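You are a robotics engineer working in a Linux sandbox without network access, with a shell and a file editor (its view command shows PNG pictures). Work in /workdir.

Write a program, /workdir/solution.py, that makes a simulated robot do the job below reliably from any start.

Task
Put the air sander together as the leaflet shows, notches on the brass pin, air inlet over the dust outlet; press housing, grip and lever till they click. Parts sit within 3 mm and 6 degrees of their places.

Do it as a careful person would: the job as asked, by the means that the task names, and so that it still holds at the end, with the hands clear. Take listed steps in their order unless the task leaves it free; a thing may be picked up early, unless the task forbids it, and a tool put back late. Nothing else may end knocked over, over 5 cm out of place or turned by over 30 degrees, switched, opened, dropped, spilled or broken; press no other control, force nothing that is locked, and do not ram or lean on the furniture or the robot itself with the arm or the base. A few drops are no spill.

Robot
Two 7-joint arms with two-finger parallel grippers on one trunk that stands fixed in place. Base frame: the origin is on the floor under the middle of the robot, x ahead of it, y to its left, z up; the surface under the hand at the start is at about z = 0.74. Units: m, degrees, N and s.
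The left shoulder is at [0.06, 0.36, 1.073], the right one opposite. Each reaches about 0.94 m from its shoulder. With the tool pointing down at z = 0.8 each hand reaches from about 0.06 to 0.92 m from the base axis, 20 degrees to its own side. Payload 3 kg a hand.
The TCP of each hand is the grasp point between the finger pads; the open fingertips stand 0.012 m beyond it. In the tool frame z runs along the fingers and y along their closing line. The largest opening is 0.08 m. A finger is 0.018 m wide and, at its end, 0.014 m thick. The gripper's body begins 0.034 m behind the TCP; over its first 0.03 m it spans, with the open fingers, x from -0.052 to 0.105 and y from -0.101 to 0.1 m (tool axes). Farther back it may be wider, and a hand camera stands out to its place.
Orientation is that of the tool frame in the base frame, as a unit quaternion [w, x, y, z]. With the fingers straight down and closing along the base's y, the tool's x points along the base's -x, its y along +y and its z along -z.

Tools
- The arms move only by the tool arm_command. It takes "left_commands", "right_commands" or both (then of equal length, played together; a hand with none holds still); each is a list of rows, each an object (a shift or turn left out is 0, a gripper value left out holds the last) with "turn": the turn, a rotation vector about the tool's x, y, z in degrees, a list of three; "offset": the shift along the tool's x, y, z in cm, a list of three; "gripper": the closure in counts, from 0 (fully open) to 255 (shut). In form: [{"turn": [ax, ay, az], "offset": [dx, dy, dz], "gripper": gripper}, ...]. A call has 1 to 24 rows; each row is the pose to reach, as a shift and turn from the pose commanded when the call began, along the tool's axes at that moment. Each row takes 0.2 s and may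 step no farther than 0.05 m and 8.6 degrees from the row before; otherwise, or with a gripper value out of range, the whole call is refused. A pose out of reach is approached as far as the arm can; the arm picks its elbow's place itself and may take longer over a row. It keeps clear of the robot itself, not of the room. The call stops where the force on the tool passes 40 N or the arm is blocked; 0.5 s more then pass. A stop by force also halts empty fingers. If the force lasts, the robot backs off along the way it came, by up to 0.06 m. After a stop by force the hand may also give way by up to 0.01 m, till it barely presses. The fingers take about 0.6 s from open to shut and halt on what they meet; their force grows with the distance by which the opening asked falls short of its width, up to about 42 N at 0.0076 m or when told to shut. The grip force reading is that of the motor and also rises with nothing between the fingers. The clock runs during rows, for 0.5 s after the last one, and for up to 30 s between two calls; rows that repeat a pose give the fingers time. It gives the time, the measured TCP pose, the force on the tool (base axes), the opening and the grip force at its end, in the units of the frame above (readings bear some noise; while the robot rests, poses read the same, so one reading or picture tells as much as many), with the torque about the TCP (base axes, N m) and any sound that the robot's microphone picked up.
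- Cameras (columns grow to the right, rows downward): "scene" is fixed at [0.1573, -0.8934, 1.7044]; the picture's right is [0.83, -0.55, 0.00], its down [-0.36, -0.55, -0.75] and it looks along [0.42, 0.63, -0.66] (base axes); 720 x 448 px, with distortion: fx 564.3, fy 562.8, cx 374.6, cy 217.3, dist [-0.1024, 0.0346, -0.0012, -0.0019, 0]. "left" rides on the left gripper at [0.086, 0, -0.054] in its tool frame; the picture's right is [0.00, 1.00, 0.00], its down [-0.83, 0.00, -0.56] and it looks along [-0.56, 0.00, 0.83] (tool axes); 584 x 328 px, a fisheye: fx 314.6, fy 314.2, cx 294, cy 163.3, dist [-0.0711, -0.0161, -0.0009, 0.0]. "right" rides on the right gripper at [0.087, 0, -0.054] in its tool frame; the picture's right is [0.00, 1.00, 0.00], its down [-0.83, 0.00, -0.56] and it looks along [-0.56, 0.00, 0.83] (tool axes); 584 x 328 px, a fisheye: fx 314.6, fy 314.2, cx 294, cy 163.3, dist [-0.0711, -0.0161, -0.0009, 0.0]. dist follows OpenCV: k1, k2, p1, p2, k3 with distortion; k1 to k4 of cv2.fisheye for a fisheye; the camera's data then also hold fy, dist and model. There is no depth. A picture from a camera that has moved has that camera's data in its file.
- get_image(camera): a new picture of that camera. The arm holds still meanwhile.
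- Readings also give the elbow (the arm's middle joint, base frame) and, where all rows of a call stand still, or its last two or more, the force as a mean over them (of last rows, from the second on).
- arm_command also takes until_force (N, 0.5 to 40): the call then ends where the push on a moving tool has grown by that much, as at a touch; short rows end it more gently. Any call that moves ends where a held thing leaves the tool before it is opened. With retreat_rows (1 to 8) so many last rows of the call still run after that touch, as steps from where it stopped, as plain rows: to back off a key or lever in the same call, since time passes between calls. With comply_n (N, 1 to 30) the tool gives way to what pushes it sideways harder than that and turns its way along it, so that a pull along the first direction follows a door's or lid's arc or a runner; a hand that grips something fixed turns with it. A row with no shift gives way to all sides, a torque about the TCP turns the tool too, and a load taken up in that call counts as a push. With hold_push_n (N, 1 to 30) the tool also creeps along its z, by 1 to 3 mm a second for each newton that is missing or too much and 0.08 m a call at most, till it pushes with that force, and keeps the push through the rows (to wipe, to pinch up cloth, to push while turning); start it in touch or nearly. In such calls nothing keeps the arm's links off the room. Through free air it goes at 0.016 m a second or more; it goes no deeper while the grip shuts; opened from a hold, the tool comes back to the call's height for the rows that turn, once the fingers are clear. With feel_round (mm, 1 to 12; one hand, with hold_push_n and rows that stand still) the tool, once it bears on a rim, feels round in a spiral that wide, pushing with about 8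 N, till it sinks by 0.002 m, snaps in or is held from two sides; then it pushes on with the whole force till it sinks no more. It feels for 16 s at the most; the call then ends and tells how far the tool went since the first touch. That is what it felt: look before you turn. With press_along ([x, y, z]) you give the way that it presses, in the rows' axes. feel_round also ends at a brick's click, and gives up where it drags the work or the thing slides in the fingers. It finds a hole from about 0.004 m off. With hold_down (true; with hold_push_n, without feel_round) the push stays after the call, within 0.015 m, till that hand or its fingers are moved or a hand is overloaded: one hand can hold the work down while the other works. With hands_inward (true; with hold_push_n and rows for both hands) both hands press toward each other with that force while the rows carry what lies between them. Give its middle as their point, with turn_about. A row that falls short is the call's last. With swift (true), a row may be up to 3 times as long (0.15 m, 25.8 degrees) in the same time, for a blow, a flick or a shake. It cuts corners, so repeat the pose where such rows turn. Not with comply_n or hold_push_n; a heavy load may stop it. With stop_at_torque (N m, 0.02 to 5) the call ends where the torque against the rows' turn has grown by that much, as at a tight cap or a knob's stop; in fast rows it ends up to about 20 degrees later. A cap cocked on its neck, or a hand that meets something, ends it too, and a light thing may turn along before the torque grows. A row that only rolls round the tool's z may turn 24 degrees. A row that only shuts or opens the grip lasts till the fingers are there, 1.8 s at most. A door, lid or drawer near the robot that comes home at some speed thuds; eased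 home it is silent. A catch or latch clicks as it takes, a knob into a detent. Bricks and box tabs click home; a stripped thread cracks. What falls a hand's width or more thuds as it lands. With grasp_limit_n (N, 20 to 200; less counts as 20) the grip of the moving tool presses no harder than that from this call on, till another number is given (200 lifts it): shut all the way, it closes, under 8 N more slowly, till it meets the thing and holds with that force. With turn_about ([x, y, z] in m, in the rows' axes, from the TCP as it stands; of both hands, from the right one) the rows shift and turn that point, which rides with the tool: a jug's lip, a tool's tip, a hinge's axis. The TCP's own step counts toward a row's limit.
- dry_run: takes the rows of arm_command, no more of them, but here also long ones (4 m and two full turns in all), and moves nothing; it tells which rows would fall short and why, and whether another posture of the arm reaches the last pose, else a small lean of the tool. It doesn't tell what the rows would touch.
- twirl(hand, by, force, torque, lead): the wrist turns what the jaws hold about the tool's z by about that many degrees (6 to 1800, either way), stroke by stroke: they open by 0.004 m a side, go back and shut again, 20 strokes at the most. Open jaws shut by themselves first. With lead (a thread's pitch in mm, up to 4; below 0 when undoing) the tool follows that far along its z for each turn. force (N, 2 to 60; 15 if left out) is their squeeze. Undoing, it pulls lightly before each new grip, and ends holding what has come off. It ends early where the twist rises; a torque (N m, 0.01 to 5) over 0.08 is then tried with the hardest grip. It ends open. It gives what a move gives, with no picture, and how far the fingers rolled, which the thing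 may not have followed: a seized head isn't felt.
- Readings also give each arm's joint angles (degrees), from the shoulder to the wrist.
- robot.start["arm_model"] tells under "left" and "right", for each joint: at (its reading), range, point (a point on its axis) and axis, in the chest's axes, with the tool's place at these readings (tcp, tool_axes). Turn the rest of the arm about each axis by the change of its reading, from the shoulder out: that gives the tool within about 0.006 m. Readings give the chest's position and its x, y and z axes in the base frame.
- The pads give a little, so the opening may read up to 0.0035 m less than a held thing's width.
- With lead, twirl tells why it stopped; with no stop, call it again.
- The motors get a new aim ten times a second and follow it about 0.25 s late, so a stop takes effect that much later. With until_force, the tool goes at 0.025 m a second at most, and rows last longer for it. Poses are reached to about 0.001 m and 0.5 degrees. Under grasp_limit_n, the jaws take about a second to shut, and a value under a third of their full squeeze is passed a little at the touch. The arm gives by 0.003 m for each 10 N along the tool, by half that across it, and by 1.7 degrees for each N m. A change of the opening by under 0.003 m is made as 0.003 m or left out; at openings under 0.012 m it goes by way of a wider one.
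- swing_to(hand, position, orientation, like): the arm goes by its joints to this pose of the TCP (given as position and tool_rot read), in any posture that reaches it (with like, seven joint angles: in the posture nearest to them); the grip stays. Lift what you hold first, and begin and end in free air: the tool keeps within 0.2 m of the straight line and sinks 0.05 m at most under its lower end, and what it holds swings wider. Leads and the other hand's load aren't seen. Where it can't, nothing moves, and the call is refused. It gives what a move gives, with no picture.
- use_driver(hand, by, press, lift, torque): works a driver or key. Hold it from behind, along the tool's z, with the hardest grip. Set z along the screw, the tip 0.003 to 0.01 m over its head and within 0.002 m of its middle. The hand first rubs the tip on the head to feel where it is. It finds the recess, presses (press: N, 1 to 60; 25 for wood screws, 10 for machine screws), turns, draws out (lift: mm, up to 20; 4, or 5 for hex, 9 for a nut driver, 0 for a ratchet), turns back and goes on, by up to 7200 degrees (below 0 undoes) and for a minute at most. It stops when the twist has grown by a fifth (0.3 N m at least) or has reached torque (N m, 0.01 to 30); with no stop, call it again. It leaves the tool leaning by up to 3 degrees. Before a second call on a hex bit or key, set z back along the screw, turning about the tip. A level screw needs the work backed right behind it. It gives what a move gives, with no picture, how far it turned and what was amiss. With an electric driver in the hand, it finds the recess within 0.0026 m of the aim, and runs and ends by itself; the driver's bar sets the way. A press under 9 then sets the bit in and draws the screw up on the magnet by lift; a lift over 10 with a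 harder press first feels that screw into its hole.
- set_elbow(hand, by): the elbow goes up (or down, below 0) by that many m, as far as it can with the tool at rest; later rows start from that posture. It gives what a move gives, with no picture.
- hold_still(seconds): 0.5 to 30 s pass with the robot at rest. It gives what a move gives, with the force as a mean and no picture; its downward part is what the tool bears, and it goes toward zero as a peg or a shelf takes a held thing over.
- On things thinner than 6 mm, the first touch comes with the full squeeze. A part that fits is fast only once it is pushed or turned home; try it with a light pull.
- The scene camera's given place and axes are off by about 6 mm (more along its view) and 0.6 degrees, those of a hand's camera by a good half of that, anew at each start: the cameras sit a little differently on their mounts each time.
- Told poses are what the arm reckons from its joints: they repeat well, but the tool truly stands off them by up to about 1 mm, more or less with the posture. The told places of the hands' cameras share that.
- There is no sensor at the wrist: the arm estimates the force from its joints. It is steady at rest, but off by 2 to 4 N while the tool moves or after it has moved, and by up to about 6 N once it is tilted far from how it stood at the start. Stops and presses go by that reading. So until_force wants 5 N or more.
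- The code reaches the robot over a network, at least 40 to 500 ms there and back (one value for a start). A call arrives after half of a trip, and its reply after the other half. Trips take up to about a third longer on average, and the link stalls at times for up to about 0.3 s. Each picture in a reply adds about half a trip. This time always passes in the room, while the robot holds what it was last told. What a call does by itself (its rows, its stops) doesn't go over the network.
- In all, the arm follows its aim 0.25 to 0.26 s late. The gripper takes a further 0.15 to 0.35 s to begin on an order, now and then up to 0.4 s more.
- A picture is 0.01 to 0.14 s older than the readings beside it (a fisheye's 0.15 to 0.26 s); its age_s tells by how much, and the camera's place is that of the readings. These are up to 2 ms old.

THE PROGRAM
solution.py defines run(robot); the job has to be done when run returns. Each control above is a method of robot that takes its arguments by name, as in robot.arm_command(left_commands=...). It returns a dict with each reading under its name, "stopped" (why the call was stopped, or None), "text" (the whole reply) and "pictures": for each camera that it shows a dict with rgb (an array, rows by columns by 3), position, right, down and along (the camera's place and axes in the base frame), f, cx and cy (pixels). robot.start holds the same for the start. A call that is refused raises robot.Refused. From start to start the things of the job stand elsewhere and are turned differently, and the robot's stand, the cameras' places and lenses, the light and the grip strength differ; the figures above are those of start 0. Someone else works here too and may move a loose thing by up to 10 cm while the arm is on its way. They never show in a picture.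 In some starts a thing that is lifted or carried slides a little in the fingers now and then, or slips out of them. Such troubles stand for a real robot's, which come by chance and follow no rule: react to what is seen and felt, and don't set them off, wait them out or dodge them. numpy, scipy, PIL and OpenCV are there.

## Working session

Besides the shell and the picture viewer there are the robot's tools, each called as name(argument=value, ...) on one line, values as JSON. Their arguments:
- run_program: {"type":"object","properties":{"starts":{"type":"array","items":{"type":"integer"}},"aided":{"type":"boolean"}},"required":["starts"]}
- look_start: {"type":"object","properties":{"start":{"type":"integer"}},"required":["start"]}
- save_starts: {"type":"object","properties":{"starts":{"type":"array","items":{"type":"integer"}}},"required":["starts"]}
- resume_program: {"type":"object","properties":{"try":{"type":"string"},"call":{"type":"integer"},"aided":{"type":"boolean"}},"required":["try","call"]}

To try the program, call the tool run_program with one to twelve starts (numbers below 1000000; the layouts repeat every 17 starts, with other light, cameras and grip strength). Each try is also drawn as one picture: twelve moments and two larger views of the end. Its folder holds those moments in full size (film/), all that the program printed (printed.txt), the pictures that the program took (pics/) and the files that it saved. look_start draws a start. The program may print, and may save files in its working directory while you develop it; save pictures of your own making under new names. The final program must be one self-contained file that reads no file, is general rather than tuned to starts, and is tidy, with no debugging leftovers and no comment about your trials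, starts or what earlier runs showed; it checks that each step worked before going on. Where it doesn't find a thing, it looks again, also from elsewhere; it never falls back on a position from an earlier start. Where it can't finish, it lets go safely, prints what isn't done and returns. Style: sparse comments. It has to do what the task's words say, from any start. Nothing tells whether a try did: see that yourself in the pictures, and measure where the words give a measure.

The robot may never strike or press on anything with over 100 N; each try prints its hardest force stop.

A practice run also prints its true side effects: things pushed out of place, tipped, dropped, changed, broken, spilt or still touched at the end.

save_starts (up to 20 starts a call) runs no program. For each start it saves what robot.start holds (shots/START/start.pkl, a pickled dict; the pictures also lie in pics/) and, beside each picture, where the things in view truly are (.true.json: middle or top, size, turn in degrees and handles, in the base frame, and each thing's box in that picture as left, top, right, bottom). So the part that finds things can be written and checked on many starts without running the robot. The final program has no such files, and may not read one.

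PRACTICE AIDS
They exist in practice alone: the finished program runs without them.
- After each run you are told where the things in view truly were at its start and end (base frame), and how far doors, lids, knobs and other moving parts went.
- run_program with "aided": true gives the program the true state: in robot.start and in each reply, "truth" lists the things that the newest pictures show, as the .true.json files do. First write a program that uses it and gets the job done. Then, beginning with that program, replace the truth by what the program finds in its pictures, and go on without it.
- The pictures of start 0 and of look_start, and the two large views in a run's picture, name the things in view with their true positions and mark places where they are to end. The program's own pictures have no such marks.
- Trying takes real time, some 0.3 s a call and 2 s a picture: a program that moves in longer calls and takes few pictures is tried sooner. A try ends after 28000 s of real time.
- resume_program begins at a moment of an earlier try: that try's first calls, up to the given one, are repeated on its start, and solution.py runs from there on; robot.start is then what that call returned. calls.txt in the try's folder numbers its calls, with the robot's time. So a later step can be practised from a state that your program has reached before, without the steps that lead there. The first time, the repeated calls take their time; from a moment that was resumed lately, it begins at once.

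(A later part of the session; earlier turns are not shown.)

```bash
cd /workdir/dev; cat m4_find.py m5_arm.py
```

```text
# ---------------------------------------------------------------- finding things on the bench

TABLE = 0.74
CELL = 2 * MM
COUNTS = {'base': 1, 'plate': 2, 'rotor': 1, 'cylinder': 1, 'vane': 5, 'bearing': 1, 'housing': 1, 'grip': 1, 'lever': 1}
RESTING = {'vane': shift(z=6.3 * MM), 'lever': shift(z=2.2 * MM) @ turn(0, -14)}


def on_side(kind, height, spin=0.0):
    return shift(z=height * MM) @ turn(0, 0, 90) @ turn(spin) @ shift(z=-HEIGHTS[kind] / 2 * MM)


# Other ways in which a part can come to lie.
FALLEN = {
    'vane': [on_side('vane', 1.4), on_side('vane', 7.7), np.eye(4)],
    'rotor': [on_side('rotor', 17)],
    'cylinder': [on_side('cylinder', 24)],
    'housing': [on_side('housing', 28.5, -15), on_side('housing', 28.5, 195)],
}

# Colour, inner and outer radius, height, and the least share of that ring that shows the colour.
TEMPLATES = {
    'base': [('yellow', 55, 63, 7, 0.25), ('black', 36, 50, 25, 0.5), ('mat', 68, 78, 0, 0.3)],
    'plate': [('grey', 12, 22, 9, 0.7), ('mat', 31, 37, 7, 0.45)],
    'rotor': [('cream', 6, 16, 25, 0.4), ('mat', 24, 30, 25, 0.4)],
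    'cylinder': [('shade', 0, 17, 25, 0.5), ('rim', 20, 24, 25, 0.2), ('mat', 31, 37, 25, 0.4)],
    'vane': [('red', 0, 4, 25, 0.25), ('blue', 9, 18, 15, 0.3)],
    'bearing': [('red', 6, 11, 9, 0.25), ('mat', 18, 25, 7, 0.55)],
    'housing': [('teal', 0, 23, 65, 0.75), ('teal', 0, 28, 50, 0.7), ('teal', 0, 27, 7, 0.6), ('mat', 36, 44, 25, 0.25)],
    'grip': [('black', 0, 28, 15, 0.75), ('mat', 36, 42, 9, 0.45)],
    'lever': [('red', 0, 11, 15, 0.7), ('mat', 42, 50, 9, 0.4)],
}
FALLEN_TEMPLATES = {
    'vane': [('red', 0, 4, 7, 0.7), ('ground', 17, 25, 7, 0.4)],
    'rotor': [('cream', 0, 10, 15, 0.5), ('ground', 26, 34, 15, 0.4)],
    'cylinder': [('dull', 0, 14, 25, 0.7), ('ground', 32, 40, 25, 0.4)],
    'housing': [('teal', 0, 24, 25, 0.8), ('ground', 45, 55, 25, 0.3)],
}


def colour_classes(image):
    soft = cv2.GaussianBlur(image, (0, 0), 0.7) + 8
    red, blue = np.log(soft[..., 0] / soft[..., 1]), np.log(soft[..., 2] / soft[..., 1])
    light = soft.mean(2) - 8
    classes = {
        'mat': (np.abs(red + 0.37) < 0.16) & (np.abs(blue + 0.23) < 0.13) & (light > 52),
        'yellow': (blue < -0.6) & (np.abs(red - 0.2) < 0.35) & (light > 42),
        'black': (light < 45) & (red > -0.2) & (blue > -0.15),
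        'shade': (light < 48) & (red < -0.2) & (blue < -0.03),
        'grey': (np.abs(red) < 0.18) & (np.abs(blue) < 0.14) & (light > 45),
        'rim': (np.abs(red) < 0.26) & (np.abs(blue) < 0.16) & (light > 28),
        'cream': (np.abs(red - 0.04) < 0.17) & (blue < -0.04) & (blue > -0.35) & (light > 130),
        'white': (np.abs(red) < 0.2) & (np.abs(blue) < 0.18) & (light > 115),
        'red': (red > 0.45) & (light > 25),
        'teal': (red < -0.66) & (np.abs(blue - 0.04) < 0.2),
        'blue': (red < -0.2) & (blue > 0.28),
    }
    return dict(classes, ground=classes['mat'] | classes['blue'], dull=classes['shade'] | classes['rim'])


class Plan:
    """A view's colours seen straight from above, on level planes."""

    def __init__(self, view, xs, ys, hidden=()):
        self.view = view
        self.grid = np.stack(np.meshgrid(xs, ys, indexing='ij'), -1)
        self.classes = dict(colour_classes(view.image), clear=view.unhidden(hidden, view.clear))
        self.planes = {}

    def layer(self, name, z):
        if z not in self.planes:
            self.planes[z] = self.view.project(np.dstack([self.grid, np.full(self.grid.shape[:2], TABLE + z * MM)]))
        return in_mask(self.classes[name] & self.classes['clear'], self.planes[z])

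    def share(self, name, inner, outer, z):
        steps = np.arange(-(outer // 2), outer // 2 + 1) * CELL / MM
        radius = np.hypot(steps[:, None], steps)
        kernel = ((radius >= inner) & (radius <= outer)).astype(np.float32)
        hits, seen = (cv2.filter2D(self.layer(n, z).astype(np.float32), -1, kernel / kernel.sum(),
                                   borderType=cv2.BORDER_CONSTANT) for n in (name, 'clear'))
        return hits / np.maximum(seen, 0.7)

    def peaks(self, template):
        shares = [self.share(*row[:4]) for row in template]
        score = np.mean(shares, 0) * np.all([s >= row[4] for s, row in zip(shares, template)], 0)
        found = []
        while score.max() > 0 and len(found) < 8:
            at = np.unravel_index(score.argmax(), score.shape)
            found.append(self.grid[at])
            score[np.linalg.norm(self.grid - self.grid[at], axis=2) < 28 * MM] = 0
        return found

    def blob(self, name, z, near):
        """Middle and heading of the patch of this colour that is nearest to a point."""
        labels, _ = ndimage.label(ndimage.binary_closing(self.layer(name, z), iterations=2))
        distance = np.where(labels > 0, np.linalg.norm(self.grid - near, axis=2), np.inf)
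        points = self.grid[labels == labels.flat[distance.argmin()]]
        middle, (length, width), yaw = cv2.minAreaRect((points / MM).astype(np.float32))
        return np.array(middle) * MM, yaw + 90 * (width > length)


def on_table(kind, xy, yaw=0.0):
    return shift(*xy, TABLE) @ turn(yaw) @ RESTING.get(kind, np.eye(4))


def has_fallen(pose):
    return lean(pose) > 45


def plan_of(view, hidden=()):
    eye = place_of(view.camera)
    middle = eye[:2] + 0.6 * (eye[2] - TABLE) * view.hand[:2, 0]
    span = np.arange(-1, 1, CELL / (0.1 + eye[2] - TABLE)) * (0.1 + eye[2] - TABLE)
    return Plan(view, middle[0] + span, middle[1] + span, hidden)


def find_notch(view, pose, top, hidden=()):
    """Turns a plate's or the cylinder's pose to its notch; also tells how plainly the notch shows."""
    pixels = view.project(carry(pose, np.stack([ring(radius, top, 180) for radius in (21, 22, 23)])))
    seen = in_mask(view.unhidden(hidden, view.clear), pixels).all(0)
    steel = np.log(np.maximum(sample(view.image, pixels) @ STEEL[:3], 0).mean(0) + 15)
    inside = ndimage.uniform_filter1d(steel, 5, mode='wrap')
    dip = np.minimum(np.roll(inside, 7), np.roll(inside, -7)) - inside
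    dip[~ndimage.minimum_filter1d(seen, 15, mode='wrap')] = 0
    best = dip.argmax()
    rival = dip[np.abs(wrap(2.0 * (np.arange(180) - best))) > 20].max()
    return pose @ turn(2 * best + 180), float(dip[best] - max(rival, 0))


def settle(kind, pose, view, span=4.0, any_yaw=False, hidden=()):
    """Fits a part that may have slid and turned on what it rests on; gives its pose and the share of its edges seen."""
    spot = shift(*place_of(pose))
    rest = inverse(spot) @ pose
    shape = placed(partial(silhouette, kind) if has_fallen(pose) else EDGES[kind], rest)
    yaws = {'base': range(0, 360, 8), 'housing': range(0, 360, 8), 'rotor': range(0, 72, 6)}.get(kind, (0,))
    spot = sweep(view, shape, spot, span, yaws if any_yaw else (0,), 0.75 if kind == 'vane' else max(1.0, span / 4), hidden)
    sigma = (4, 4, 0, 0, 0, {'vane': 2, 'grip': 0, 'bearing': 0}.get(kind, 6))
    spot, share = fit(shape, spot, [view], sigma, (4, 3, 2), hidden)
    if any_yaw and kind in ('plate', 'cylinder'):
        pose, _ = find_notch(view, spot @ rest, HEIGHTS[kind], hidden)
        spot, share = fit(shape, pose @ inverse(rest), [view], sigma, (3, 2), hidden)
    return spot @ rest, share


def vane_foot(pose, view):
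    """An upright pose at the foot of a vane whose top is known; it may lean in its pocket."""
    top = shift(z=25 * MM)
    leaning = max((pose @ top @ turn(0, 0, roll) @ inverse(top) for roll in range(-12, 13, 2)),
                  key=lambda guess: contrast(view, partial(vane_edges, above=9), guess)[0])
    return frame(pose[:3, :3], place_of(leaning))


def detect(view, kinds=tuple(COUNTS), hidden=()):
    """All parts in a view that rest the right way up, as (kind, pose, trust)."""
    plan, found = plan_of(view, hidden), []
    for kind in kinds:
        for xy in plan.peaks(TEMPLATES[kind]):
            guesses = [on_table(kind, xy)]
            if kind == 'vane':
                guesses = [on_table(kind, xy, plan.blob('blue', 7, xy)[1])]
            elif kind == 'lever':
                xy, yaw = plan.blob('red', 9, xy)
                guesses = [on_table(kind, xy, yaw + flip) @ shift(29 * MM, 0, -7 * MM) for flip in (0, 180)]
                guesses = [on_table(kind, guess[:2, 3], heading(guess)) for guess in guesses]
            fits = [settle(kind, guess, view, 8 if kind in ('lever', 'vane') else 4, True, hidden) for guess in guesses]
            pose, share = max(fits, key=lambda entry: entry[1] + contrast(view, EDGES[kind], entry[0])[0])
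            if share > 0.55:
                distance = np.linalg.norm(place_of(pose) - place_of(view.camera))
                found.append((kind, pose, share * min(1.0, 0.3 / distance) ** 2))
    return found


def fit_fallen(kind, place, rest, views):
    """The best fit of a part that lies like this where the first view shows the place, and its share of edges."""
    shape, eye = placed(partial(silhouette, kind), rest), place_of(views[0].camera)
    middle = TABLE + carry(rest, UP * HEIGHTS[kind] / 2 * MM)[2]
    xy = (eye + (place - eye) * (middle - eye[2]) / (place[2] - eye[2]))[:2]
    span, step = {'vane': (9, 1.0), 'housing': (24, 2.0)}.get(kind, (12, 1.5))
    spot = sweep(views[0], shape, shift(*xy, TABLE), span, range(0, 360 if kind == 'housing' else 180, 10), step)
    spot, share = fit(shape, spot, views[:1], (4, 4, 0, 0, 0, 8), (6, 4, 2))
    if len(views) > 1:
        tilt = 4 * has_fallen(rest)
        spot, share = fit(shape, spot, views, (3, 3, tilt / 4, tilt, tilt, 20), (6, 4, 3, 2))
    return spot @ rest, share


def lies_flat(pose, view):
    """Whether what was taken for a standing vane shows the outline of a lying one."""
    flat, _ = fit_fallen('vane', carry(pose, UP * 18 * MM), FALLEN['vane'][1], [view])
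    return contrast(view, partial(silhouette, 'vane'), flat)[0] > 0.85


def merge(sightings):
    """One entry for each thing that was seen, the most trusted first."""
    things = []
    for kind, pose, trust in sorted(sightings, key=lambda entry: -entry[2]):
        same = [thing for thing in things if thing[0] == kind and apart(thing[1], pose) < 22 * MM]
        if same:
            same[0][2] += trust
        else:
            things.append([kind, pose, trust])
    kept = []
    for kind, pose, trust in sorted(things, key=lambda entry: -entry[2]):
        if all(apart(pose, other) > 22 * MM for _, other, _ in kept):
            kept.append((kind, pose, trust))
    return kept


def solids_of(kind, pose):
    return [carry(pose, solid) for solid in SOLIDS[kind]]


def furniture(views, hidden):
    """Points on top of whatever else stands on the bench, and spots of open mat."""
    step = 4 * MM
    plans = [Plan(view, np.arange(0.2, 1.2, step), np.arange(-0.7, 0.7, step), hidden) for view in views]
    mat, blue, white, seen = (np.any([plan.layer(name, 0) for plan in plans], 0)
                              for name in ('mat', 'blue', 'white', 'clear'))
    taken = ndimage.binary_opening(seen & ~mat & (np.cumsum(mat, 0) > 5), iterations=2)
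    stand = taken & ndimage.binary_closing(blue, iterations=3)
    labels, _ = ndimage.label(ndimage.binary_opening(taken & ~stand, iterations=2))
    tall = (labels > 0) & (np.bincount(labels.ravel())[labels] * step ** 2 > 0.006)
    rows = np.arange(len(tall))[:, None]
    front = np.maximum.accumulate(np.where(tall, 0, rows), 0)
    columns = np.arange(tall.shape[1])
    # The leaflet leans back from its white lower edge; other tall things count as upright.
    paper = ndimage.maximum_filter(white, (5, 9))[np.minimum(front + 2, len(tall) - 1), columns]
    height = np.where(tall, np.where(paper, np.clip(1.9 * step * (rows - front - 1.5), 0.004, 0.27), 0.2), 0.016)
    keep = taken & (columns % 2 == 0) & ((rows - front < 40) & ((rows - front < 20) | (rows % 2 == 0)))
    open_mat = ndimage.binary_erosion(ndimage.binary_fill_holes(mat) & ~taken, np.ones((3, 3)), iterations=15)
    return np.dstack([plans[0].grid, TABLE + height])[keep], plans[0].grid[::6, ::6][open_mat[::6, ::6]]


def calibrate_camera(views, poses, base):
    """Sets the mounting that these views share so that they all show one base; gives it and the worst view's share."""
    mounting = views[0].mounting
    sigma = [4 * MM] * 3 + [math.radians(0.5)] * 3 + [10 * MM, 10 * MM, 4 * MM, 0, 0, 0.1]
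    x = np.concatenate([mounting, np.zeros(6)])
    for scales in ((20, 3, 0.5), (0.5,), (0.5,)):
        marks = []
        for view, pose in zip(views, poses):
            edges, pixels, normals = lay_over(view, bare_base_edges, pose, view.clear)
            marks.append((view, edges[:, :3], normals, *trace(view, edges, pixels, normals, 3)))

        def misses(x, join=np.concatenate):
            mounting[:] = x[:6]
            return join([((view.project(carry(base @ nudge(x[6:]), points)) - found) * normals).sum(1)
                         for view, points, normals, found, _ in marks])

        for scale in scales:
            x = solve(misses, x, sigma, np.concatenate([mark[4] for mark in marks]), scale)
        share = min(np.mean(np.abs(miss) < 1.5) for miss in misses(x, list))
        poses = [base @ nudge(x[6:])] * len(views)
    return poses[0], float(share)

# ---------------------------------------------------------------- the arms

SHOULDERS = {'left': np.array([0.06, 0.36, 1.073]), 'right': np.array([0.06, -0.36, 1.073])}
RESTS = {'left': shift(0.35, 0.5, 1.05), 'right': shift(0.35, -0.5, 1.05)}
LONGEST_REACH = 0.712
WIDEST_TWIST = 150.0


def wrist_from_shoulder(side, pose):
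    return place_of(pose) + 0.207 * pose[:3, 2] - SHOULDERS[side]


def stretch(side, pose):
    wrist = wrist_from_shoulder(side, pose)
    along = wrist @ pose[:3, 2]
    return math.hypot(along, np.linalg.norm(wrist - along * pose[:3, 2]) - 0.088)


def easy_yaw(side, pose):
    """The heading at which the last joint is in the middle of its range."""
    wrist = wrist_from_shoulder(side, pose)
    return math.degrees(math.atan2(wrist[1], wrist[0])) + (45 if side == 'right' else -45)


def twist(side, pose):
    return wrap(heading(pose) - easy_yaw(side, pose))


def reaches(side, pose):
    return stretch(side, pose) <= LONGEST_REACH and abs(twist(side, pose)) <= WIDEST_TWIST


def elbow_up(side, pose):
    """Joint angles near this pose with the elbow above the line from shoulder to wrist."""
    upper, fore = 0.3266, 0.3928
    wrist = wrist_from_shoulder(side, pose)
    azimuth = math.atan2(wrist[1], wrist[0])
    outward = -math.asin(pose[:2, 2] @ unit(wrist[:2]))
    out = math.hypot(*wrist[:2]) - 0.088 * math.cos(outward)
    up = wrist[2] - 0.088 * math.sin(outward)
    bend = math.acos(np.clip((out ** 2 + up ** 2 - upper ** 2 - fore ** 2) / (2 * upper * fore), -1, 1))
    rise = math.atan2(out, up) - math.atan2(fore * math.sin(bend), upper + fore * math.cos(bend))
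    shoulder, elbow = math.degrees(rise) - 14.6, math.degrees(bend) + 26.8
    mirror = 1 if side == 'right' else -1
    return [mirror * math.degrees(azimuth), shoulder, 0.0, elbow, 0.0,
            180 - shoulder - elbow - math.degrees(outward), float(-mirror * twist(side, pose) - 45)]


def raised(pose, mm):
    return shift(z=mm * MM) @ pose


class Arm:
    def __init__(self, robot, side):
        self.robot = robot
        self.side = side
        self.mounting = np.zeros(6)
        self.height_error = 0.0
        self.read(robot.start)
        self.aim = self.pose
        self.clicked = False
        self.load = None
        self.snags = []

    @property
    def parked(self):
        return apart(self.aim, RESTS[self.side]) < 10 * MM

    def strain(self, pose):
        """A cost that is zero for easy poses and infinite out of reach; poses that gave trouble cost more."""
        if not reaches(self.side, pose) or pose[1, 3] * (1 if self.side == 'right' else -1) > 0.22:
            return math.inf
        snags = sum(apart(pose, snag) < 20 * MM and angle_between(pose, snag) < 12 for snag in self.snags)
        return (twist(self.side, pose) / 100) ** 4 + (max(0, stretch(self.side, pose) - 0.62) / 0.06) ** 2 + 3 * snags

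    def read(self, reply):
        w, x, y, z = reply[self.side + '_tool_rot']
        position = np.array(reply[self.side + '_position']) - self.height_error * UP
        self.pose = frame(Rotation.from_quat([x, y, z, w]).as_matrix(), position) @ DOWN
        self.opening = reply[self.side + '_opening']

    def took(self, reply, target):
        """Takes in the reply to a move; tells whether it ran to its end."""
        self.read(reply)
        self.aim = self.pose if reply['stopped'] else target
        self.clicked |= bool(re.search(r'heard:.*(snap|click)', reply['text']))
        if self.load and ('left the tool' in str(reply['stopped']) or self.opening / MM < 0.9 * self.load.width - 0.8):
            kind, self.load = self.load.kind, None
            raise Dropped(kind, place_of(self.pose))
        return not reply['stopped']

    def set_height_error(self, error):
        self.height_error += error
        self.pose, self.aim = raised(self.pose, -error / MM), raised(self.aim, -error / MM)

    def send(self, poses, opening=None, **options):
        """Runs one call through these hand poses."""
        rows = []
        for pose in poses:
            step = DOWN @ inverse(self.aim) @ pose @ DOWN
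            rows.append({'offset': (100 * place_of(step)).tolist(),
                         'turn': Rotation.from_matrix(step[:3, :3]).as_rotvec(degrees=True).tolist()})
            if opening is not None:
                rows[-1]['gripper'] = int(round(255 * (1 - np.clip(opening / 80, 0, 1))))
        return self.took(self.robot.arm_command(**{self.side + '_commands': rows}, **options), poses[-1])

    def line(self, target, step):
        """Poses from the present aim to the target; the wrist turns the way its range allows."""
        ends = (self.aim, target)
        yaws = [easy_yaw(self.side, pose) + twist(self.side, pose) for pose in ends]
        tilts = [Rotation.from_matrix((pose @ turn(-yaw))[:3, :3]).as_rotvec() for pose, yaw in zip(ends, yaws)]
        way = place_of(target) - place_of(self.aim)
        swing = abs(yaws[1] - yaws[0]) + math.degrees(np.linalg.norm(tilts[1] - tilts[0]))
        count = max(1, math.ceil(np.linalg.norm(way) / (step * MM) - 1e-6), math.ceil(swing / 8))
        return [nudge([*(place_of(self.aim) + u * way), *(tilts[0] + u * (tilts[1] - tilts[0]))])
                @ turn(yaws[0] + u * (yaws[1] - yaws[0])) for u in np.arange(1, count + 1) / count]

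    def glide(self, target, step=40.0, opening=None, **options):
        poses = self.line(target, step) + [target]
        return all(self.send(poses[k:k + 24], opening, **options) for k in range(0, len(poses), 24))

    def move(self, target, step=40.0, opening=None):
        """A move through free air, in rows of at most step mm."""
        for _ in range(2):
            if not self.glide(target, step, opening):
                raise Trouble(f'the {self.side} arm was stopped on its way')
            if np.linalg.norm(place_of(self.pose) - place_of(target)) < 1.5 * MM and angle_between(self.pose, target) < 1:
                return
            self.aim = self.pose
        if np.linalg.norm(place_of(self.pose) - place_of(target)) > 4 * MM or angle_between(self.pose, target) > 3:
            raise Trouble(f'the {self.side} arm fell short')

    def swing(self, target):
        """Goes to the target in short joint moves, which keep the elbow up."""
        poses = self.line(target, 10)
        hops = math.ceil(np.linalg.norm(place_of(target) - place_of(self.aim)) / 0.16 + 1e-6)
        for hop in range(1, hops + 1):
            pose = poses[max(0, round(hop * len(poses) / hops) - 1)]
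            x, y, z, w = Rotation.from_matrix((pose @ DOWN)[:3, :3]).as_quat().tolist()
            try:
                reply = self.robot.swing_to(hand=self.side, position=(place_of(pose) + self.height_error * UP).tolist(),
                                            orientation=[w, x, y, z], like=elbow_up(self.side, pose))
            except self.robot.Refused:
                self.move(pose, 25)
                continue
            if not self.took(reply, pose):
                raise Trouble(f'the {self.side} arm was stopped on its way')

    def home_in(self, target, tolerance=(0.25, 0.25), tries=8):
        """Comes down onto the target until the joints' friction leaves the hand close enough to it."""
        offset = np.zeros(3)
        for attempt in range(tries):
            aim = shift(*offset) @ target
            steps = ((1.5, 6), (0, 6), (0, 4), (0, 2), (0, 0), (0, 0))
            if not self.send([aim @ shift(side * MM, side * MM, up * MM) for side, up in steps]):
                raise Trouble(f'the {self.side} arm was stopped on its way')
            miss = place_of(self.pose) - place_of(target)
            slack = 1 + max(0, attempt - 2) * 0.25
            if np.all(np.abs(miss @ target[:3, :2]) < slack * np.array(tolerance) * MM):
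                break
            offset -= np.clip(miss, -3 * MM, 3 * MM) * (0.9 if attempt == 0 else 0.5)

    def lower(self, target, step=1.5, force=7.0, axis=UP):
        """Goes down along the axis to the target's depth, or till it touches; gives the mm left."""
        self.glide(shift(*axis * (axis @ place_of(target - self.aim))) @ self.aim, step, until_force=force)
        return float(axis @ place_of(self.pose - target)) / MM

    def set_opening(self, mm):
        self.send([self.aim] * 2, mm)

    def look(self):
        picture = self.robot.get_image(camera=self.side)['pictures'][self.side]
        return View(picture, place_of(self.pose), self.opening, self.mounting)
```

```bash
cd /workdir/dev; cat m6_plan.py m8_run.py; cat tail_dev.py build.sh exp.sh
```

```text
# ---------------------------------------------------------------- choosing grips

CRUISE = TABLE + 0.2

# Height of the TCP on the part, and the opening that is read while it is held (mm).
Hold = namedtuple('Hold', 'height width')
HOLDS = {
    'plate': Hold(15.5, 46.8), 'rotor': Hold(24, 32.9), 'cylinder': Hold(24, 47.4), 'vane': Hold(29.5, 2.1),
    'bearing': Hold(14.5, 22.4), 'housing': Hold(48, 57.2), 'grip': Hold(15, 54.5), 'lever': Hold(24.5, 20.5),
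}

# A part's seat in the base's frame, and how far above it (mm) the part first engages, is let go,
# and may still stand once it is on.
Step = namedtuple('Step', 'name kind seat entry release proud')
STEPS = [
    Step('lower end plate', 'plate', shift(z=40 * MM), 57, 10.5, 2.5),
    Step('rotor', 'rotor', shift(z=50 * MM), 47, -1, 2.5),
    Step('cylinder', 'cylinder', shift(-0.2 * MM, 0, 50 * MM), 35.5, -1, 2.5),
    *(Step(f'vane {k + 1}', 'vane', turn(yaw) @ shift(radius * MM, 0, 50 * MM), 25.5, release, 19)
      for k, (yaw, radius, release) in enumerate(zip(SLOT_YAWS, (13, 13, 13, 12.5, 12.5), (11, 11, 11, 19, 19)))),
    Step('upper end plate', 'plate', shift(z=76 * MM), 21, -1, 2.5),
    Step('bearing', 'bearing', shift(z=86 * MM), 11, -1, 9.5),
    Step('housing', 'housing', shift(z=40 * MM), 46, 3, 7),
    Step('palm grip', 'grip', shift(z=93 * MM), 12, -1, 9),
    Step('lever', 'lever', shift(49.3 * MM, 0, 100.5 * MM), 7.5, -1, 4.5),
]
PRESSED = ('bearing', 'housing', 'grip', 'lever')
CARRIERS = {'vane': 'rotor', 'grip': 'housing', 'lever': 'housing'}

# pick: the hand in the frame of the lying part; held: the part in the hand's frame;
# width: the opening when held (mm); twirl: the part's turn on its seat.
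Grip = namedtuple('Grip', 'cost pick held width twirl')


def plain_grip(cost, hand, width, twirl=0):
    return Grip(cost, hand, inverse(hand), width, twirl)


def wide_opening(width):
    return min(80.0, width + (26 if width < 5 or width > 50 else 21))


def clearance(pose, opening, points):
    """The gap in mm between these points and the hand with all that is above it."""
    x, y, z = carry(inverse(pose), points).T / MM
    near = (np.abs(x) < 200) & (np.abs(y) < 200)
    if not near.any():
        return 60.0
    x, y, z = x[near], np.abs(y[near]), z[near]
    boxes = ((-10, 10, opening / 2 + 16, -12), (-12, 12, opening / 2 + 34, 12), (-105, 52, 101, 34), (-120, 65, 105, 64))
    gaps = np.array([[np.maximum(back - x, x - front), y - side, bottom - z] for back, front, side, bottom in boxes])
    return float(min(60, (np.linalg.norm(np.maximum(gaps, 0), axis=1) + np.minimum(gaps.max(1), 0)).min()))


def lowest_corner(pose):
    return carry(pose, block((-105, 52), (-101, 101), (34,)))[:, 2].min()


def crowding(gap):
    return math.inf if gap < 2 else (max(0, 22 - gap) / 8) ** 2


def grips_to_fit(step):
    """Ways to take a part so that it can go straight to its seat."""
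    kind, (height, width) = step.kind, HOLDS[step.kind]
    up = shift(z=height * MM)
    if kind == 'vane':
        # The fingers sit outward of the vane's middle to clear the shaft. A leaning hand tips the vane in its pocket.
        pivot = shift(z=4.5 * MM)
        for flip, tip, twirl in itertools.product((0, 180), (0, 4, -4, 8, -8, 11, -11, 14, -14), (0, 180)):
            hand = shift(3 * MM if twirl == 0 else -3 * MM) @ up
            pick = turn(flip) @ pivot @ turn(0, 0, tip) @ inverse(pivot) @ hand
            yield Grip((tip / 6) ** 2 + (twirl == 0), pick, inverse(hand), width, twirl)
        return
    if kind == 'lever':
        hands = [(2 * (yaw == 0), shift(-4 * MM) @ up @ turn(yaw)) for yaw in (0, 180)]
    else:
        widest = {'plate': 60, 'cylinder': 60, 'housing': 40}.get(kind, 90)
        hands = [((abs(wrap(yaw, 180)) / 40) ** 2 * (widest < 90), up @ turn(yaw))
                 for yaw in range(0, 360, 10) if abs(wrap(yaw, 180)) <= widest]
    twirls = {'rotor': SLOT_YAWS, 'bearing': range(0, 360, 45), 'grip': range(0, 360, 45)}.get(kind, (0,))
    for (cost, hand), twirl in itertools.product(hands, twirls):
        if kind != 'rotor' or abs(wrap(twirl + heading(hand), 180)) < 45:
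            yield plain_grip(cost, hand, width, twirl)


def grips_to_shift(kind, pose):
    """Ways to take a part only to put it down elsewhere; the hand may lean."""
    height, width = HOLDS[kind]
    if kind == 'vane':
        if has_fallen(pose):
            yield from edge_pinches(pose, (0, 180))
        return
    if has_fallen(pose):
        return
    yaws = {'lever': (0, 180), 'housing': (0, 20, -20, 40, -40, 180, 160, -160, 140, -140)}.get(kind, range(0, 360, 10))
    for yaw, pitch, back in itertools.product(yaws, (0, 10, -10, 20, -20, 30, -30), (4, 24) if kind == 'lever' else (0,)):
        low = max(height, 2.5 + 12 * math.cos(math.radians(pitch)) + 9 * abs(math.sin(math.radians(pitch))))
        yield plain_grip(abs(pitch) / 5, shift(-back * MM, 0, low * MM) @ turn(yaw, pitch), width)
    if kind == 'lever':
        for yaw in (90, -90):
            yield plain_grip(4, inverse(RESTING[kind]) @ shift(-29 * MM, 0, 13.5 * MM) @ turn(yaw), 70)


def edge_pinches(pose, facings):
    """Grips on the narrow edges of a flat vane at either end; with facing 0 it points away from the camera."""
    face_up = turn(0 if pose[2, 1] > 0 else 180)
    hand = frame([[0, 1, 0], [0, 0, 1], [1, 0, 0]], (0, 10.6 * MM, 0))
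    for end, facing in itertools.product((np.eye(4), shift(z=25 * MM) @ turn(0, 180)), facings):
        yield Grip(0, face_up @ end @ hand @ turn(facing), inverse(hand @ turn(facing)), 9.0, 0)


def grips_to_right(kind, pose):
    """Ways to take a part that lies on its side so that it can be set upright."""
    if kind == 'vane':
        yield from edge_pinches(pose, (0,))
        return
    for sign in (1,) if kind == 'housing' else (1, -1):
        point = carry(pose, UP * (12 if sign > 0 else HEIGHTS[kind] - 12) * MM)
        yaw = math.degrees(math.atan2(-sign * pose[1, 2], -sign * pose[0, 2]))
        pick = inverse(pose) @ shift(*point) @ turn(yaw, -20) @ shift(z=8 * MM)
        other_end = np.eye(4) if sign > 0 else shift(z=HEIGHTS[kind] * MM) @ turn(0, 0, 180)
        yield Grip(0, pick, inverse(pick) @ other_end, HOLDS[kind].width, 0)


def setting_down(kind, held):
    """A held part's pose as it is set down: upright, or as near to that as the hand can lean."""
    if not has_fallen(held):
        return np.eye(4) if kind == 'vane' else RESTING.get(kind, np.eye(4))
    tilted = frame((turn(0, 0 if kind == 'vane' else 45) @ held)[:3, :3])
    return shift(z=-min(solid[:, 2].min() for solid in solids_of(kind, tilted))) @ tilted


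def run(robot):
    job = Job(robot)
    try:
        job.work()
    except (Trouble, robot.Refused) as trouble:
        print(trouble)
    job.withdraw()
    undone = [step.name for step in STEPS[len(job.stack):]]
    print('not fitted: ' + ', '.join(undone) if undone else 'the sander is assembled')


# ================= development wrapper
import pickle, time, os, traceback, sys, functools
np.set_printoptions(suppress=True, linewidth=200, precision=2)
def show(p):
    e=Rotation.from_matrix(p[:3,:3]).as_euler('ZYX',degrees=True)
    return f'[{p[0,3]*1e3:.2f} {p[1,3]*1e3:.2f} {p[2,3]*1e3:.2f} | {e[0]:.1f} {e[1]:.1f} {e[2]:.1f}]'
SPY=[None];JOB=[None];DEPTH=[];TRACE=[]
def note(*a):
    TRACE.append(f'{SPY[0].n:4d} '+' '*len(DEPTH)+' '.join(str(x) for x in a))
def brief(x):
    if isinstance(x,np.ndarray): return show(x) if x.shape==(4,4) else str(x) if x.size<8 else 'arr'
    if isinstance(x,Arm): return x.side
    if isinstance(x,Step): return x.name
    if isinstance(x,Thing): return x.kind+show(x.pose)
    if isinstance(x,Grip): return f'Grip({show(x.pick)} {x.twirl})'
    if isinstance(x,Load): return 'Load'+show(x.held)
    if isinstance(x,View): return f'view{getattr(x,"n","")}'
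    if isinstance(x,float): return f'{x:.2f}'
    if isinstance(x,(tuple,list)): return '('+' '.join(brief(y) for y in x[:4])+')' if len(x)<5 else f'<{len(x)}>'
    if callable(x): return getattr(getattr(x,'func',x),'__name__','f')
    return str(x)[:40]
class Spy:
    def __init__(s,robot):
        s.r=robot;s.start=robot.start;s.Refused=robot.Refused;s.log=[];s.n=0;s.last={k:v for k,v in robot.start.items() if k not in('pictures','truth','arm_model')}
    def __getattr__(s,name):
        f=getattr(s.r,name)
        def g(**k):
            try: o=f(**k)
            except s.Refused as e: note('  REFUSED',name,str(e)[:150]);raise
            s.n+=1;tag='/'.join(DEPTH[-2:])
            if name=='get_image':
                arm=[a for a in JOB[0].arms if a.side==k['camera']] if JOB[0] else []
                s.log.append(dict(kind='pic',n=s.n,tag=tag,cam=k['camera'],pic=o['pictures'][k['camera']],truth=o.get('truth'),state=s.last,mounting=arm[0].mounting if arm else np.zeros(6),dz=arm[0].height_error if arm else 0,
                                  base=JOB[0].base,stack=list(JOB[0].stack),load=(arm[0].load.kind,arm[0].load.held) if arm and arm[0].load else None,loose=[(t.kind,t.pose) for t in JOB[0].loose]))
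            else:
                s.last={a:b for a,b in o.items() if a not in('pictures','truth')}
                s.log.append(dict(kind=name,n=s.n,tag=tag,args=k,reply=s.last))
                heard=re.findall(r'heard:[^\n]*',o['text'])
                if o['stopped'] or heard: note('  !',o['stopped'] or '',*heard)
            return o
        return g
    def save(s):
        pickle.dump(s.log,open('log.pkl','wb'));open('trace.txt','w').write('\n'.join(TRACE)+'\n')
def traced(f,name,method,quiet=False):
    @functools.wraps(f)
    def g(*a,**k):
        args=' '.join(brief(x) for x in a[method:])
        if not quiet: note('>',name,args)
        DEPTH.append(name)
        try: r=f(*a,**k)
        except Exception as e:
            DEPTH.pop();note('X',name,repr(e));raise
        DEPTH.pop()
        if r is not None or quiet: note('=',name,args if quiet else '','->',brief(r))
        return r
    return g
for _c in (Bench,Job):
  for _n,_f in list(vars(_c).items()):
    if callable(_f) and _n not in('__init__','stack_solids','solids','obstacles','park','cross','travel','views_of','on_sander','best_grip','persist','vacated','missing','dud','seat_of','way_to_take','empty_hands','suspect','map_bench','update','close_on','is_on','refit','locate_base'): setattr(_c,_n,traced(_f,_n,1))
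Arm.lower=traced(Arm.lower,'lower',2,True)
_fit=fit
def fit(shape,pose,views,*a,**k):
    p,s=_fit(shape,pose,views,*a,**k)
    if sys._getframe(1).f_code.co_name not in('settle','fit_fallen') : note('  fit',brief(shape),brief(views[0]),'d',show(inverse(pose)@p),f'{s:.2f}')
    return p,s
def _outer(f,name):
    def g(*a,**k):
        r=f(*a,**k)
        if sys._getframe(1).f_code.co_name not in('settle','detect','vacated','lies_flat'): note('  ',name,brief(a[0]),'->',brief(r))
        return r
    return g
settle=_outer(settle,'settle');find_notch=_outer(find_notch,'notch');fit_fallen=_outer(fit_fallen,'fallen');vane_foot=_outer(vane_foot,'foot')
_look=Arm.look
def look(self):
    v=_look(self);v.n=SPY[0].n;return v
Arm.look=look
_init=Job.__init__
def init(self,robot):
    _init(self,robot);JOB[0]=self
Job.__init__=init
_run=run
def run(robot):
    SPY[0]=spy=Spy(robot)
    try: _run(spy)
    except Exception: print('CRASH',traceback.format_exc()[-500:])
    print('calls',spy.n,'clock',spy.last['clock']);spy.save()
#!/bin/bash
cd /workdir/dev
cat m1_geom.py m2_view.py m3_parts.py m4_find.py m5_arm.py m6_plan.py m7_job.py m8_run.py > /workdir/solution.py
[ "$1" = final ] || cat tail_dev.py >> /workdir/solution.py
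python3 -m py_compile /workdir/solution.py && wc -l /workdir/solution.py; rm -rf /workdir/__pycache__
#!/bin/bash
cd /workdir/dev
cat m1_geom.py m2_view.py m3_parts.py m4_find.py m5_arm.py m6_plan.py m7_job.py $1 tail_dev.py > /workdir/solution.py
```

```bash
cd /workdir/dev; sed -n 1,330p m7_job.py
```

```text
# ---------------------------------------------------------------- the bench and the hands on it

class Thing:
    """A loose part; the pose of one that is only suspected tells no more than its place."""

    def __init__(self, kind, pose, suspected=False, staged=False):
        self.kind = kind
        self.pose = pose
        self.suspected = suspected
        self.staged = staged


class Load:
    """A part in the fingers."""

    def __init__(self, kind, held, width):
        self.kind = kind
        self.held = self.first_held = held
        self.width = width
        self.marks = moved(held, vane_tip_edges(carry(inverse(held), place_of(MOUNT)))) if kind == 'vane' else None

    def learn(self, view):
        """Notes how the part looks in the fingers while it still rests where it was taken."""
        pose, share = fit(EDGES[self.kind], view.hand @ self.held, [view], (1.5, 1.5, 0, 0, 0, 2), (4, 3, 2))
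        if share > 0.6:
            self.held = self.first_held = inverse(view.hand) @ pose
        self.marks = learn_edges(view, partial(held_edges, self.kind), self.held)

    def follow(self, view):
        """Measures how the part has slid in the fingers since then."""
        sigma = {'vane': (1.5, 0.5, 0, 0, 0, 0), 'lever': (2, 0.2, 2, 0, 3, 0)}.get(self.kind, (2, 0.2, 2, 0.3, 2, 3))
        slide, share = fit(lambda eye: self.marks, self.held @ inverse(self.first_held), [view], sigma,
                           (11, 6, 4, 3, 2, 2), held=True)
        if share > (0.8 if self.kind == 'vane' else 0.4):
            self.held = slide @ self.first_held
            if self.kind == 'vane' and abs(slide[0, 3]) > 1.8 * MM:
                raise Trouble('the vane has slid in the fingers')

    def solids(self, hand):
        return solids_of(self.kind, hand @ self.held)


class Bench:
    """Knows where everything is, and moves the hands about to look."""

    def __init__(self, robot):
        self.arms = [Arm(robot, side) for side in HANDS]
        self.loose = []
        self.base = None
        self.stack = []
        self.furniture = np.zeros((0, 3))
        self.spots = np.zeros((0, 2))
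        self.surveys = 0
        self.duds = []

    def stack_solids(self):
        return [solid for kind, seat in self.stack for solid in solids_of(kind, self.base @ seat)]

    def solids(self, without=()):
        solids = [solid for thing in self.loose if thing not in without for solid in solids_of(thing.kind, thing.pose)]
        return solids if self.base is None else solids + solids_of('base', self.base) + self.stack_solids()

    def obstacles(self, without=()):
        return np.vstack([self.furniture, *self.solids(without)])

    def missing(self, kind):
        return COUNTS[kind] - sum(thing.kind == kind for thing in self.loose) - sum(entry[0] == kind for entry in self.stack)

    def on_sander(self, pose):
        return self.base is not None and apart(pose, self.base) < 60 * MM

    def park(self, arm):
        if not arm.parked:
            self.cross(arm, RESTS[arm.side])

    def cross(self, arm, target):
        """Lifts the hand to cruising height and takes it over to the target, round the leaflet."""
        if arm.aim[2, 3] < CRUISE - MM:
            if arm.aim[2, 3] < TABLE + 0.08:
                arm.move(arm.aim @ shift(z=40 * MM), 15)
            arm.move(raised(arm.aim, (CRUISE - arm.aim[2, 3]) / MM))
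        target = raised(target, max(0.0, CRUISE - target[2, 3]) / MM)
        if min(clearance(pose, 80, self.furniture) for pose in arm.line(target, 30)) < 20:
            nearest = min(arm.aim[0, 3], target[0, 3], 0.72) - 0.1
            for end in (arm.aim, target):
                arm.swing(shift(nearest - end[0, 3]) @ end)
        arm.swing(target)

    def travel(self, arm, target, opening=None):
        for other in self.arms:
            if other is not arm:
                self.park(other)
        try:
            if apart(arm.aim, target) > 12 * MM or angle_between(arm.aim, target) > 12:
                self.cross(arm, target)
            arm.move(target, 10 if target[2, 3] < min(CRUISE, arm.aim[2, 3]) else 25, opening)
        except Dropped:
            raise
        except Trouble:
            arm.snags.append(target)
            raise

    def views_of(self, place, height, arms=None, tried=None):
        """Takes pictures of a place from about this height, each from another side; yields (arm, view)."""
        tried = [] if tried is None else tried
        while True:
            points, best = self.obstacles(), (math.inf,)
            for arm, yaw, back in itertools.product(arms or self.arms, range(0, 360, 30), (0, 50, 100)):
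                ahead = 0.68 * (height + 54) - 86 + back
                pose = shift(*place) @ turn(yaw) @ shift(-ahead * MM, 0, height * MM)
                cost = arm.strain(pose) + back / 25 + abs(wrap(yaw)) / 90 + 2 * arm.parked
                if cost < best[0] and all(angle_between(pose, old) > 50 for old in tried):
                    best = min(best, (cost + crowding(clearance(pose, 80, points) - 10), arm, pose), key=lambda entry: entry[0])
            if best[0] == math.inf:
                return
            _, arm, pose = best
            tried.append(pose)
            self.travel(arm, pose, None if arm.load else 80)
            yield arm, arm.look()

    def survey(self):
        """Looks over the whole bench and notes where everything is; each time from slightly other places."""
        views, again = [], self.surveys
        self.surveys += 1
        for arm, spots in zip(self.arms[::-1], (((0.62, -0.28), (0.38, -0.25)),
                                                ((0.38, 0.28), (0.38, 0.0), (0.62, 0.0), (0.62, 0.3)))):
            for x, y in spots:
                self.travel(arm, shift(x - 0.04 * math.sin(again), y + 0.06 * math.sin(2 * again), TABLE + 0.3), 80)
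                views.append(arm.look())
        found = merge([sighting for view in views for sighting in detect(view)])
        bases = [pose for kind, pose, _ in found if kind == 'base']
        if bases and (self.base is None or apart(bases[0], self.base) > 10 * MM):
            self.base = bases[0]
        self.loose = []
        for kind, pose, trust in found:
            if kind != 'base' and self.missing(kind) > 0 and trust > 0.25 and not self.on_sander(pose) and not self.dud(pose):
                self.loose.append(Thing(kind, pose))
        for view in views:
            self.suspect(view)
        self.map_bench(views)
        return views

    def map_bench(self, views):
        self.furniture, self.spots = furniture(views, self.solids())

    def dud(self, pose):
        return sum(apart(pose, dud) < 15 * MM for dud in self.duds) > 1

    def suspect(self, view):
        """Notes patches of colour that may be missing parts which have fallen over."""
        for kind, template in FALLEN_TEMPLATES.items():
            if self.missing(kind) > 0:
                for xy in plan_of(view, self.solids()).peaks(template)[:self.missing(kind)]:
                    pose = shift(*xy, TABLE + template[0][3] * MM) @ turn(0, 0, 90) @ shift(z=-HEIGHTS[kind] / 2 * MM)
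                    if not self.dud(pose) and all(apart(pose, thing.pose) > 15 * MM for thing in self.loose):
                        self.loose.append(Thing(kind, pose, suspected=True))

    def update(self, view):
        """Brings the places of the loose things up to date with a view."""
        for kind, pose, trust in merge(detect(view)):
            if kind == 'base':
                if apart(pose, self.base) > 8 * MM and trust > 0.3:
                    self.base = pose
                continue
            if trust < 0.3 or self.on_sander(pose) or self.dud(pose):
                continue
            known = sorted((thing for thing in self.loose if thing.kind == kind), key=lambda thing: apart(thing.pose, pose))
            if known and apart(known[0].pose, pose) < (25 if kind == 'vane' and has_fallen(known[0].pose) else 8) * MM:
                continue
            gone = [thing for thing in known if apart(thing.pose, pose) < 0.15 and self.vacated(view, thing)]
            if self.missing(kind) > 0 and not gone:
                self.loose.append(Thing(kind, pose))
            elif gone or (COUNTS[kind] == 1 and known and trust > 0.6):
                thing = (gone or known)[0]
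                thing.pose, thing.suspected = pose, False

    def vacated(self, view, thing):
        hidden = self.solids([other for other in self.loose if other.kind == thing.kind])
        pixels = view.project(carry(thing.pose, ring(1, HEIGHTS[thing.kind])))
        return (not has_fallen(thing.pose) and in_mask(view.unhidden(hidden, view.clear), pixels).all()
                and settle(thing.kind, thing.pose, view)[1] < 0.45)

    def search(self, kind, place):
        """Looks round a place from higher up for a part that has gone missing there."""
        for _, view in itertools.islice(self.views_of(np.array([*place[:2], TABLE]), 290), 2):
            self.update(view)
            self.suspect(view)
            if self.missing(kind) <= 0:
                return

    def inspect(self, thing):
        """Looks closely at a part till its pose is certain; tells whether it is there."""
        kind, views = thing.kind, []
        middle = carry(thing.pose, UP * HEIGHTS[kind] / 2 * MM)
        for _, view in itertools.islice(self.views_of(np.array([*middle[:2], TABLE]), 115 + HEIGHTS[kind]), 3):
            views.append(view)
            self.update(view)
            if apart(thing.pose, shift(*middle)) > 45 * MM:
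                return self.inspect(thing)
            if not has_fallen(thing.pose):
                pose, share = settle(kind, thing.pose, view, 6, True)
                if share > 0.7 and not (kind == 'vane' and lies_flat(pose, view)):
                    thing.pose = pose
                    if kind not in ('plate', 'cylinder') or find_notch(view, pose, HEIGHTS[kind])[1] > 0.15:
                        return True
                    continue
            if len(views) > 1:
                fits = [fit_fallen(kind, middle, rest, views[:-3:-1]) for rest in FALLEN.get(kind, ())]
                pose, share = max(fits, key=lambda entry: entry[1], default=(None, 0))
                if share > 0.68:
                    thing.pose, thing.suspected = pose, False
                    return True
                if not thing.suspected and self.vacated(view, thing):
                    break
        self.loose.remove(thing)
        self.duds.append(thing.pose)
        self.search(kind, middle)
        return False

    def find(self, kind):
        """A part of this kind with its pose made certain; those that have fallen over come last."""
        surveys = self.surveys
        for _ in range(10):
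            choices = [thing for thing in self.loose if thing.kind == kind]
            if choices:
                thing = min(choices, key=lambda thing: (has_fallen(thing.pose), not thing.staged,
                                                        thing.pose[0, 3] - 0.2 * thing.pose[1, 3]))
                if self.inspect(thing):
                    return thing
            elif self.surveys < surveys + 2:
                self.survey()
        raise Missing(f'no {kind} can be found')

    def calibrate(self, arm):
        """Finds how the camera sits on the hand, and the bench's height, from views all round the base."""
        views, poses = [], []
        middle = shift(*place_of(self.base)) @ turn(easy_yaw(arm.side, raised(self.base, 130)))
        for yaw, ahead, up, pitch in ((0, 0, 210, 0), (-120, 0, 135, 0), (-60, 0, 135, 0), (-40, -40, 150, -25),
                                      (0, 0, 135, 0), (40, 30, 150, 20), (60, -40, 150, -25), (120, 0, 135, 0)):
            pose = middle @ turn(yaw) @ shift(ahead * MM, 0, up * MM) @ turn(0, pitch)
            if reaches(arm.side, pose) and clearance(pose, 80, self.obstacles()) > 15:
                if views:
                    arm.swing(pose)
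                self.travel(arm, pose)
                views.append(arm.look())
                guess = sweep(views[-1], bare_base_edges, self.base, 12, step=2)
                found, share = fit(bare_base_edges, guess, views[-1:], (5, 5, 5, 1, 1, 0))
                if share < 0.5:
                    raise Trouble('the base is not where it was')
                poses.append(found)
        if len(views) < 4:
            raise Trouble('there is no room to look at the base')
        yaws = range(0, 360, 3)
        yaw = yaws[np.argmax([sum(contrast(view, pointer_edges, pose @ turn(yaw))[0] for view, pose in zip(views, poses))
                              for yaw in yaws])]
        base, share = calibrate_camera(views, [pose @ turn(yaw) for pose in poses], self.base @ turn(yaw))
        if share < 0.7:
            arm.mounting[:] = 0
            raise Trouble('the views of the base do not agree')
        arm.set_height_error(base[2, 3] - TABLE)
        self.base = on_table('base', base[:2, 3], heading(base))

    def locate_base(self, view, hidden=()):
        """Refines the base's pose from a view; tells whether it is about where it was thought to be."""
        hidden = [*hidden, *self.stack_solids()]
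        for span in (0, 9):
            guess = sweep(view, base_edges, self.base, span, step=1.5, hidden=hidden)
            pose, share = fit(base_edges, guess, [view], (3, 3, 0, 0, 0, 1), (6, 3, 2), hidden)
            if share > 0.7:
                self.base = pose
                return True
        return False

    def find_base(self, arm):
        """Looks for the base from above and from several sides, after it has moved."""
        for _, view in self.views_of(place_of(self.base), 250, [arm]):
            hidden = arm.load.solids(view.hand) if arm.load else []
            for _, pose, _ in merge(detect(view, ('base',), hidden))[:1]:
                self.base = pose
                if self.locate_base(view, hidden) and contrast(view, outlet_edges, self.base, hidden=hidden)[0] > 0.6:
                    return
        raise Trouble('the base cannot be found')


# ---------------------------------------------------------------- the job

class Job(Bench):
    def __init__(self, robot):
        super().__init__(robot)
        self.brought = False
        self.last_seen = None

    def best_grip(self, thing, grips, step=None, without=()):
        """The easiest of these grips, as (arm, grip), or None; with a step, the seat has to be in reach too."""
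        points = np.vstack([self.furniture, *self.solids((thing, *without))])
        if self.on_sander(thing.pose):
            points = np.vstack([self.furniture, carry(self.base, SHAFT[48:])])
        distance = np.linalg.norm(points[:, :2] - thing.pose[:2, 3], axis=1)
        underneath = (points[:, 2] < TABLE + 35 * MM) & (distance < 0.06) & (thing.kind == 'vane' or has_fallen(thing.pose))
        points = points[(distance < 0.22) & ~underneath]
        gaps, least, best = {}, math.inf, None
        for grip, arm in itertools.product(grips, self.arms):
            hand = thing.pose @ grip.pick
            placing = self.base @ step.seat @ turn(grip.twirl) @ inverse(grip.held) if step else None
            cost = grip.cost + arm.strain(hand) + 1.5 * arm.parked + (arm.strain(placing) if step else 0)
            if cost < least:
                key = grip.pick.tobytes()
                if key not in gaps:
                    gaps[key] = clearance(hand, wide_opening(grip.width), points) * (lowest_corner(hand) > TABLE + 12 * MM)
                cost += crowding(gaps[key])
            if cost < least and step:
                cost += crowding(clearance(placing, 80, self.furniture))
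            if cost < least:
                least, best = cost, (arm, grip)
        return best

    def way_to_take(self, thing, step, without=()):
        if has_fallen(thing.pose):
            return self.best_grip(thing, grips_to_right(thing.kind, thing.pose), without=without)
        return self.best_grip(thing, grips_to_fit(step), step, without)

    def make_way(self, thing, step):
        """Moves the part, or what is in its way, to where the hand has room."""
        shifting = list(grips_to_shift(thing.kind, thing.pose))
        way = self.best_grip(thing, shifting)
        if way is None:
            others = sorted((other for other in self.loose if other is not thing and other.kind != 'vane'),
                            key=lambda other: apart(other.pose, thing.pose) - HEIGHTS[other.kind] * MM)[:3]
```

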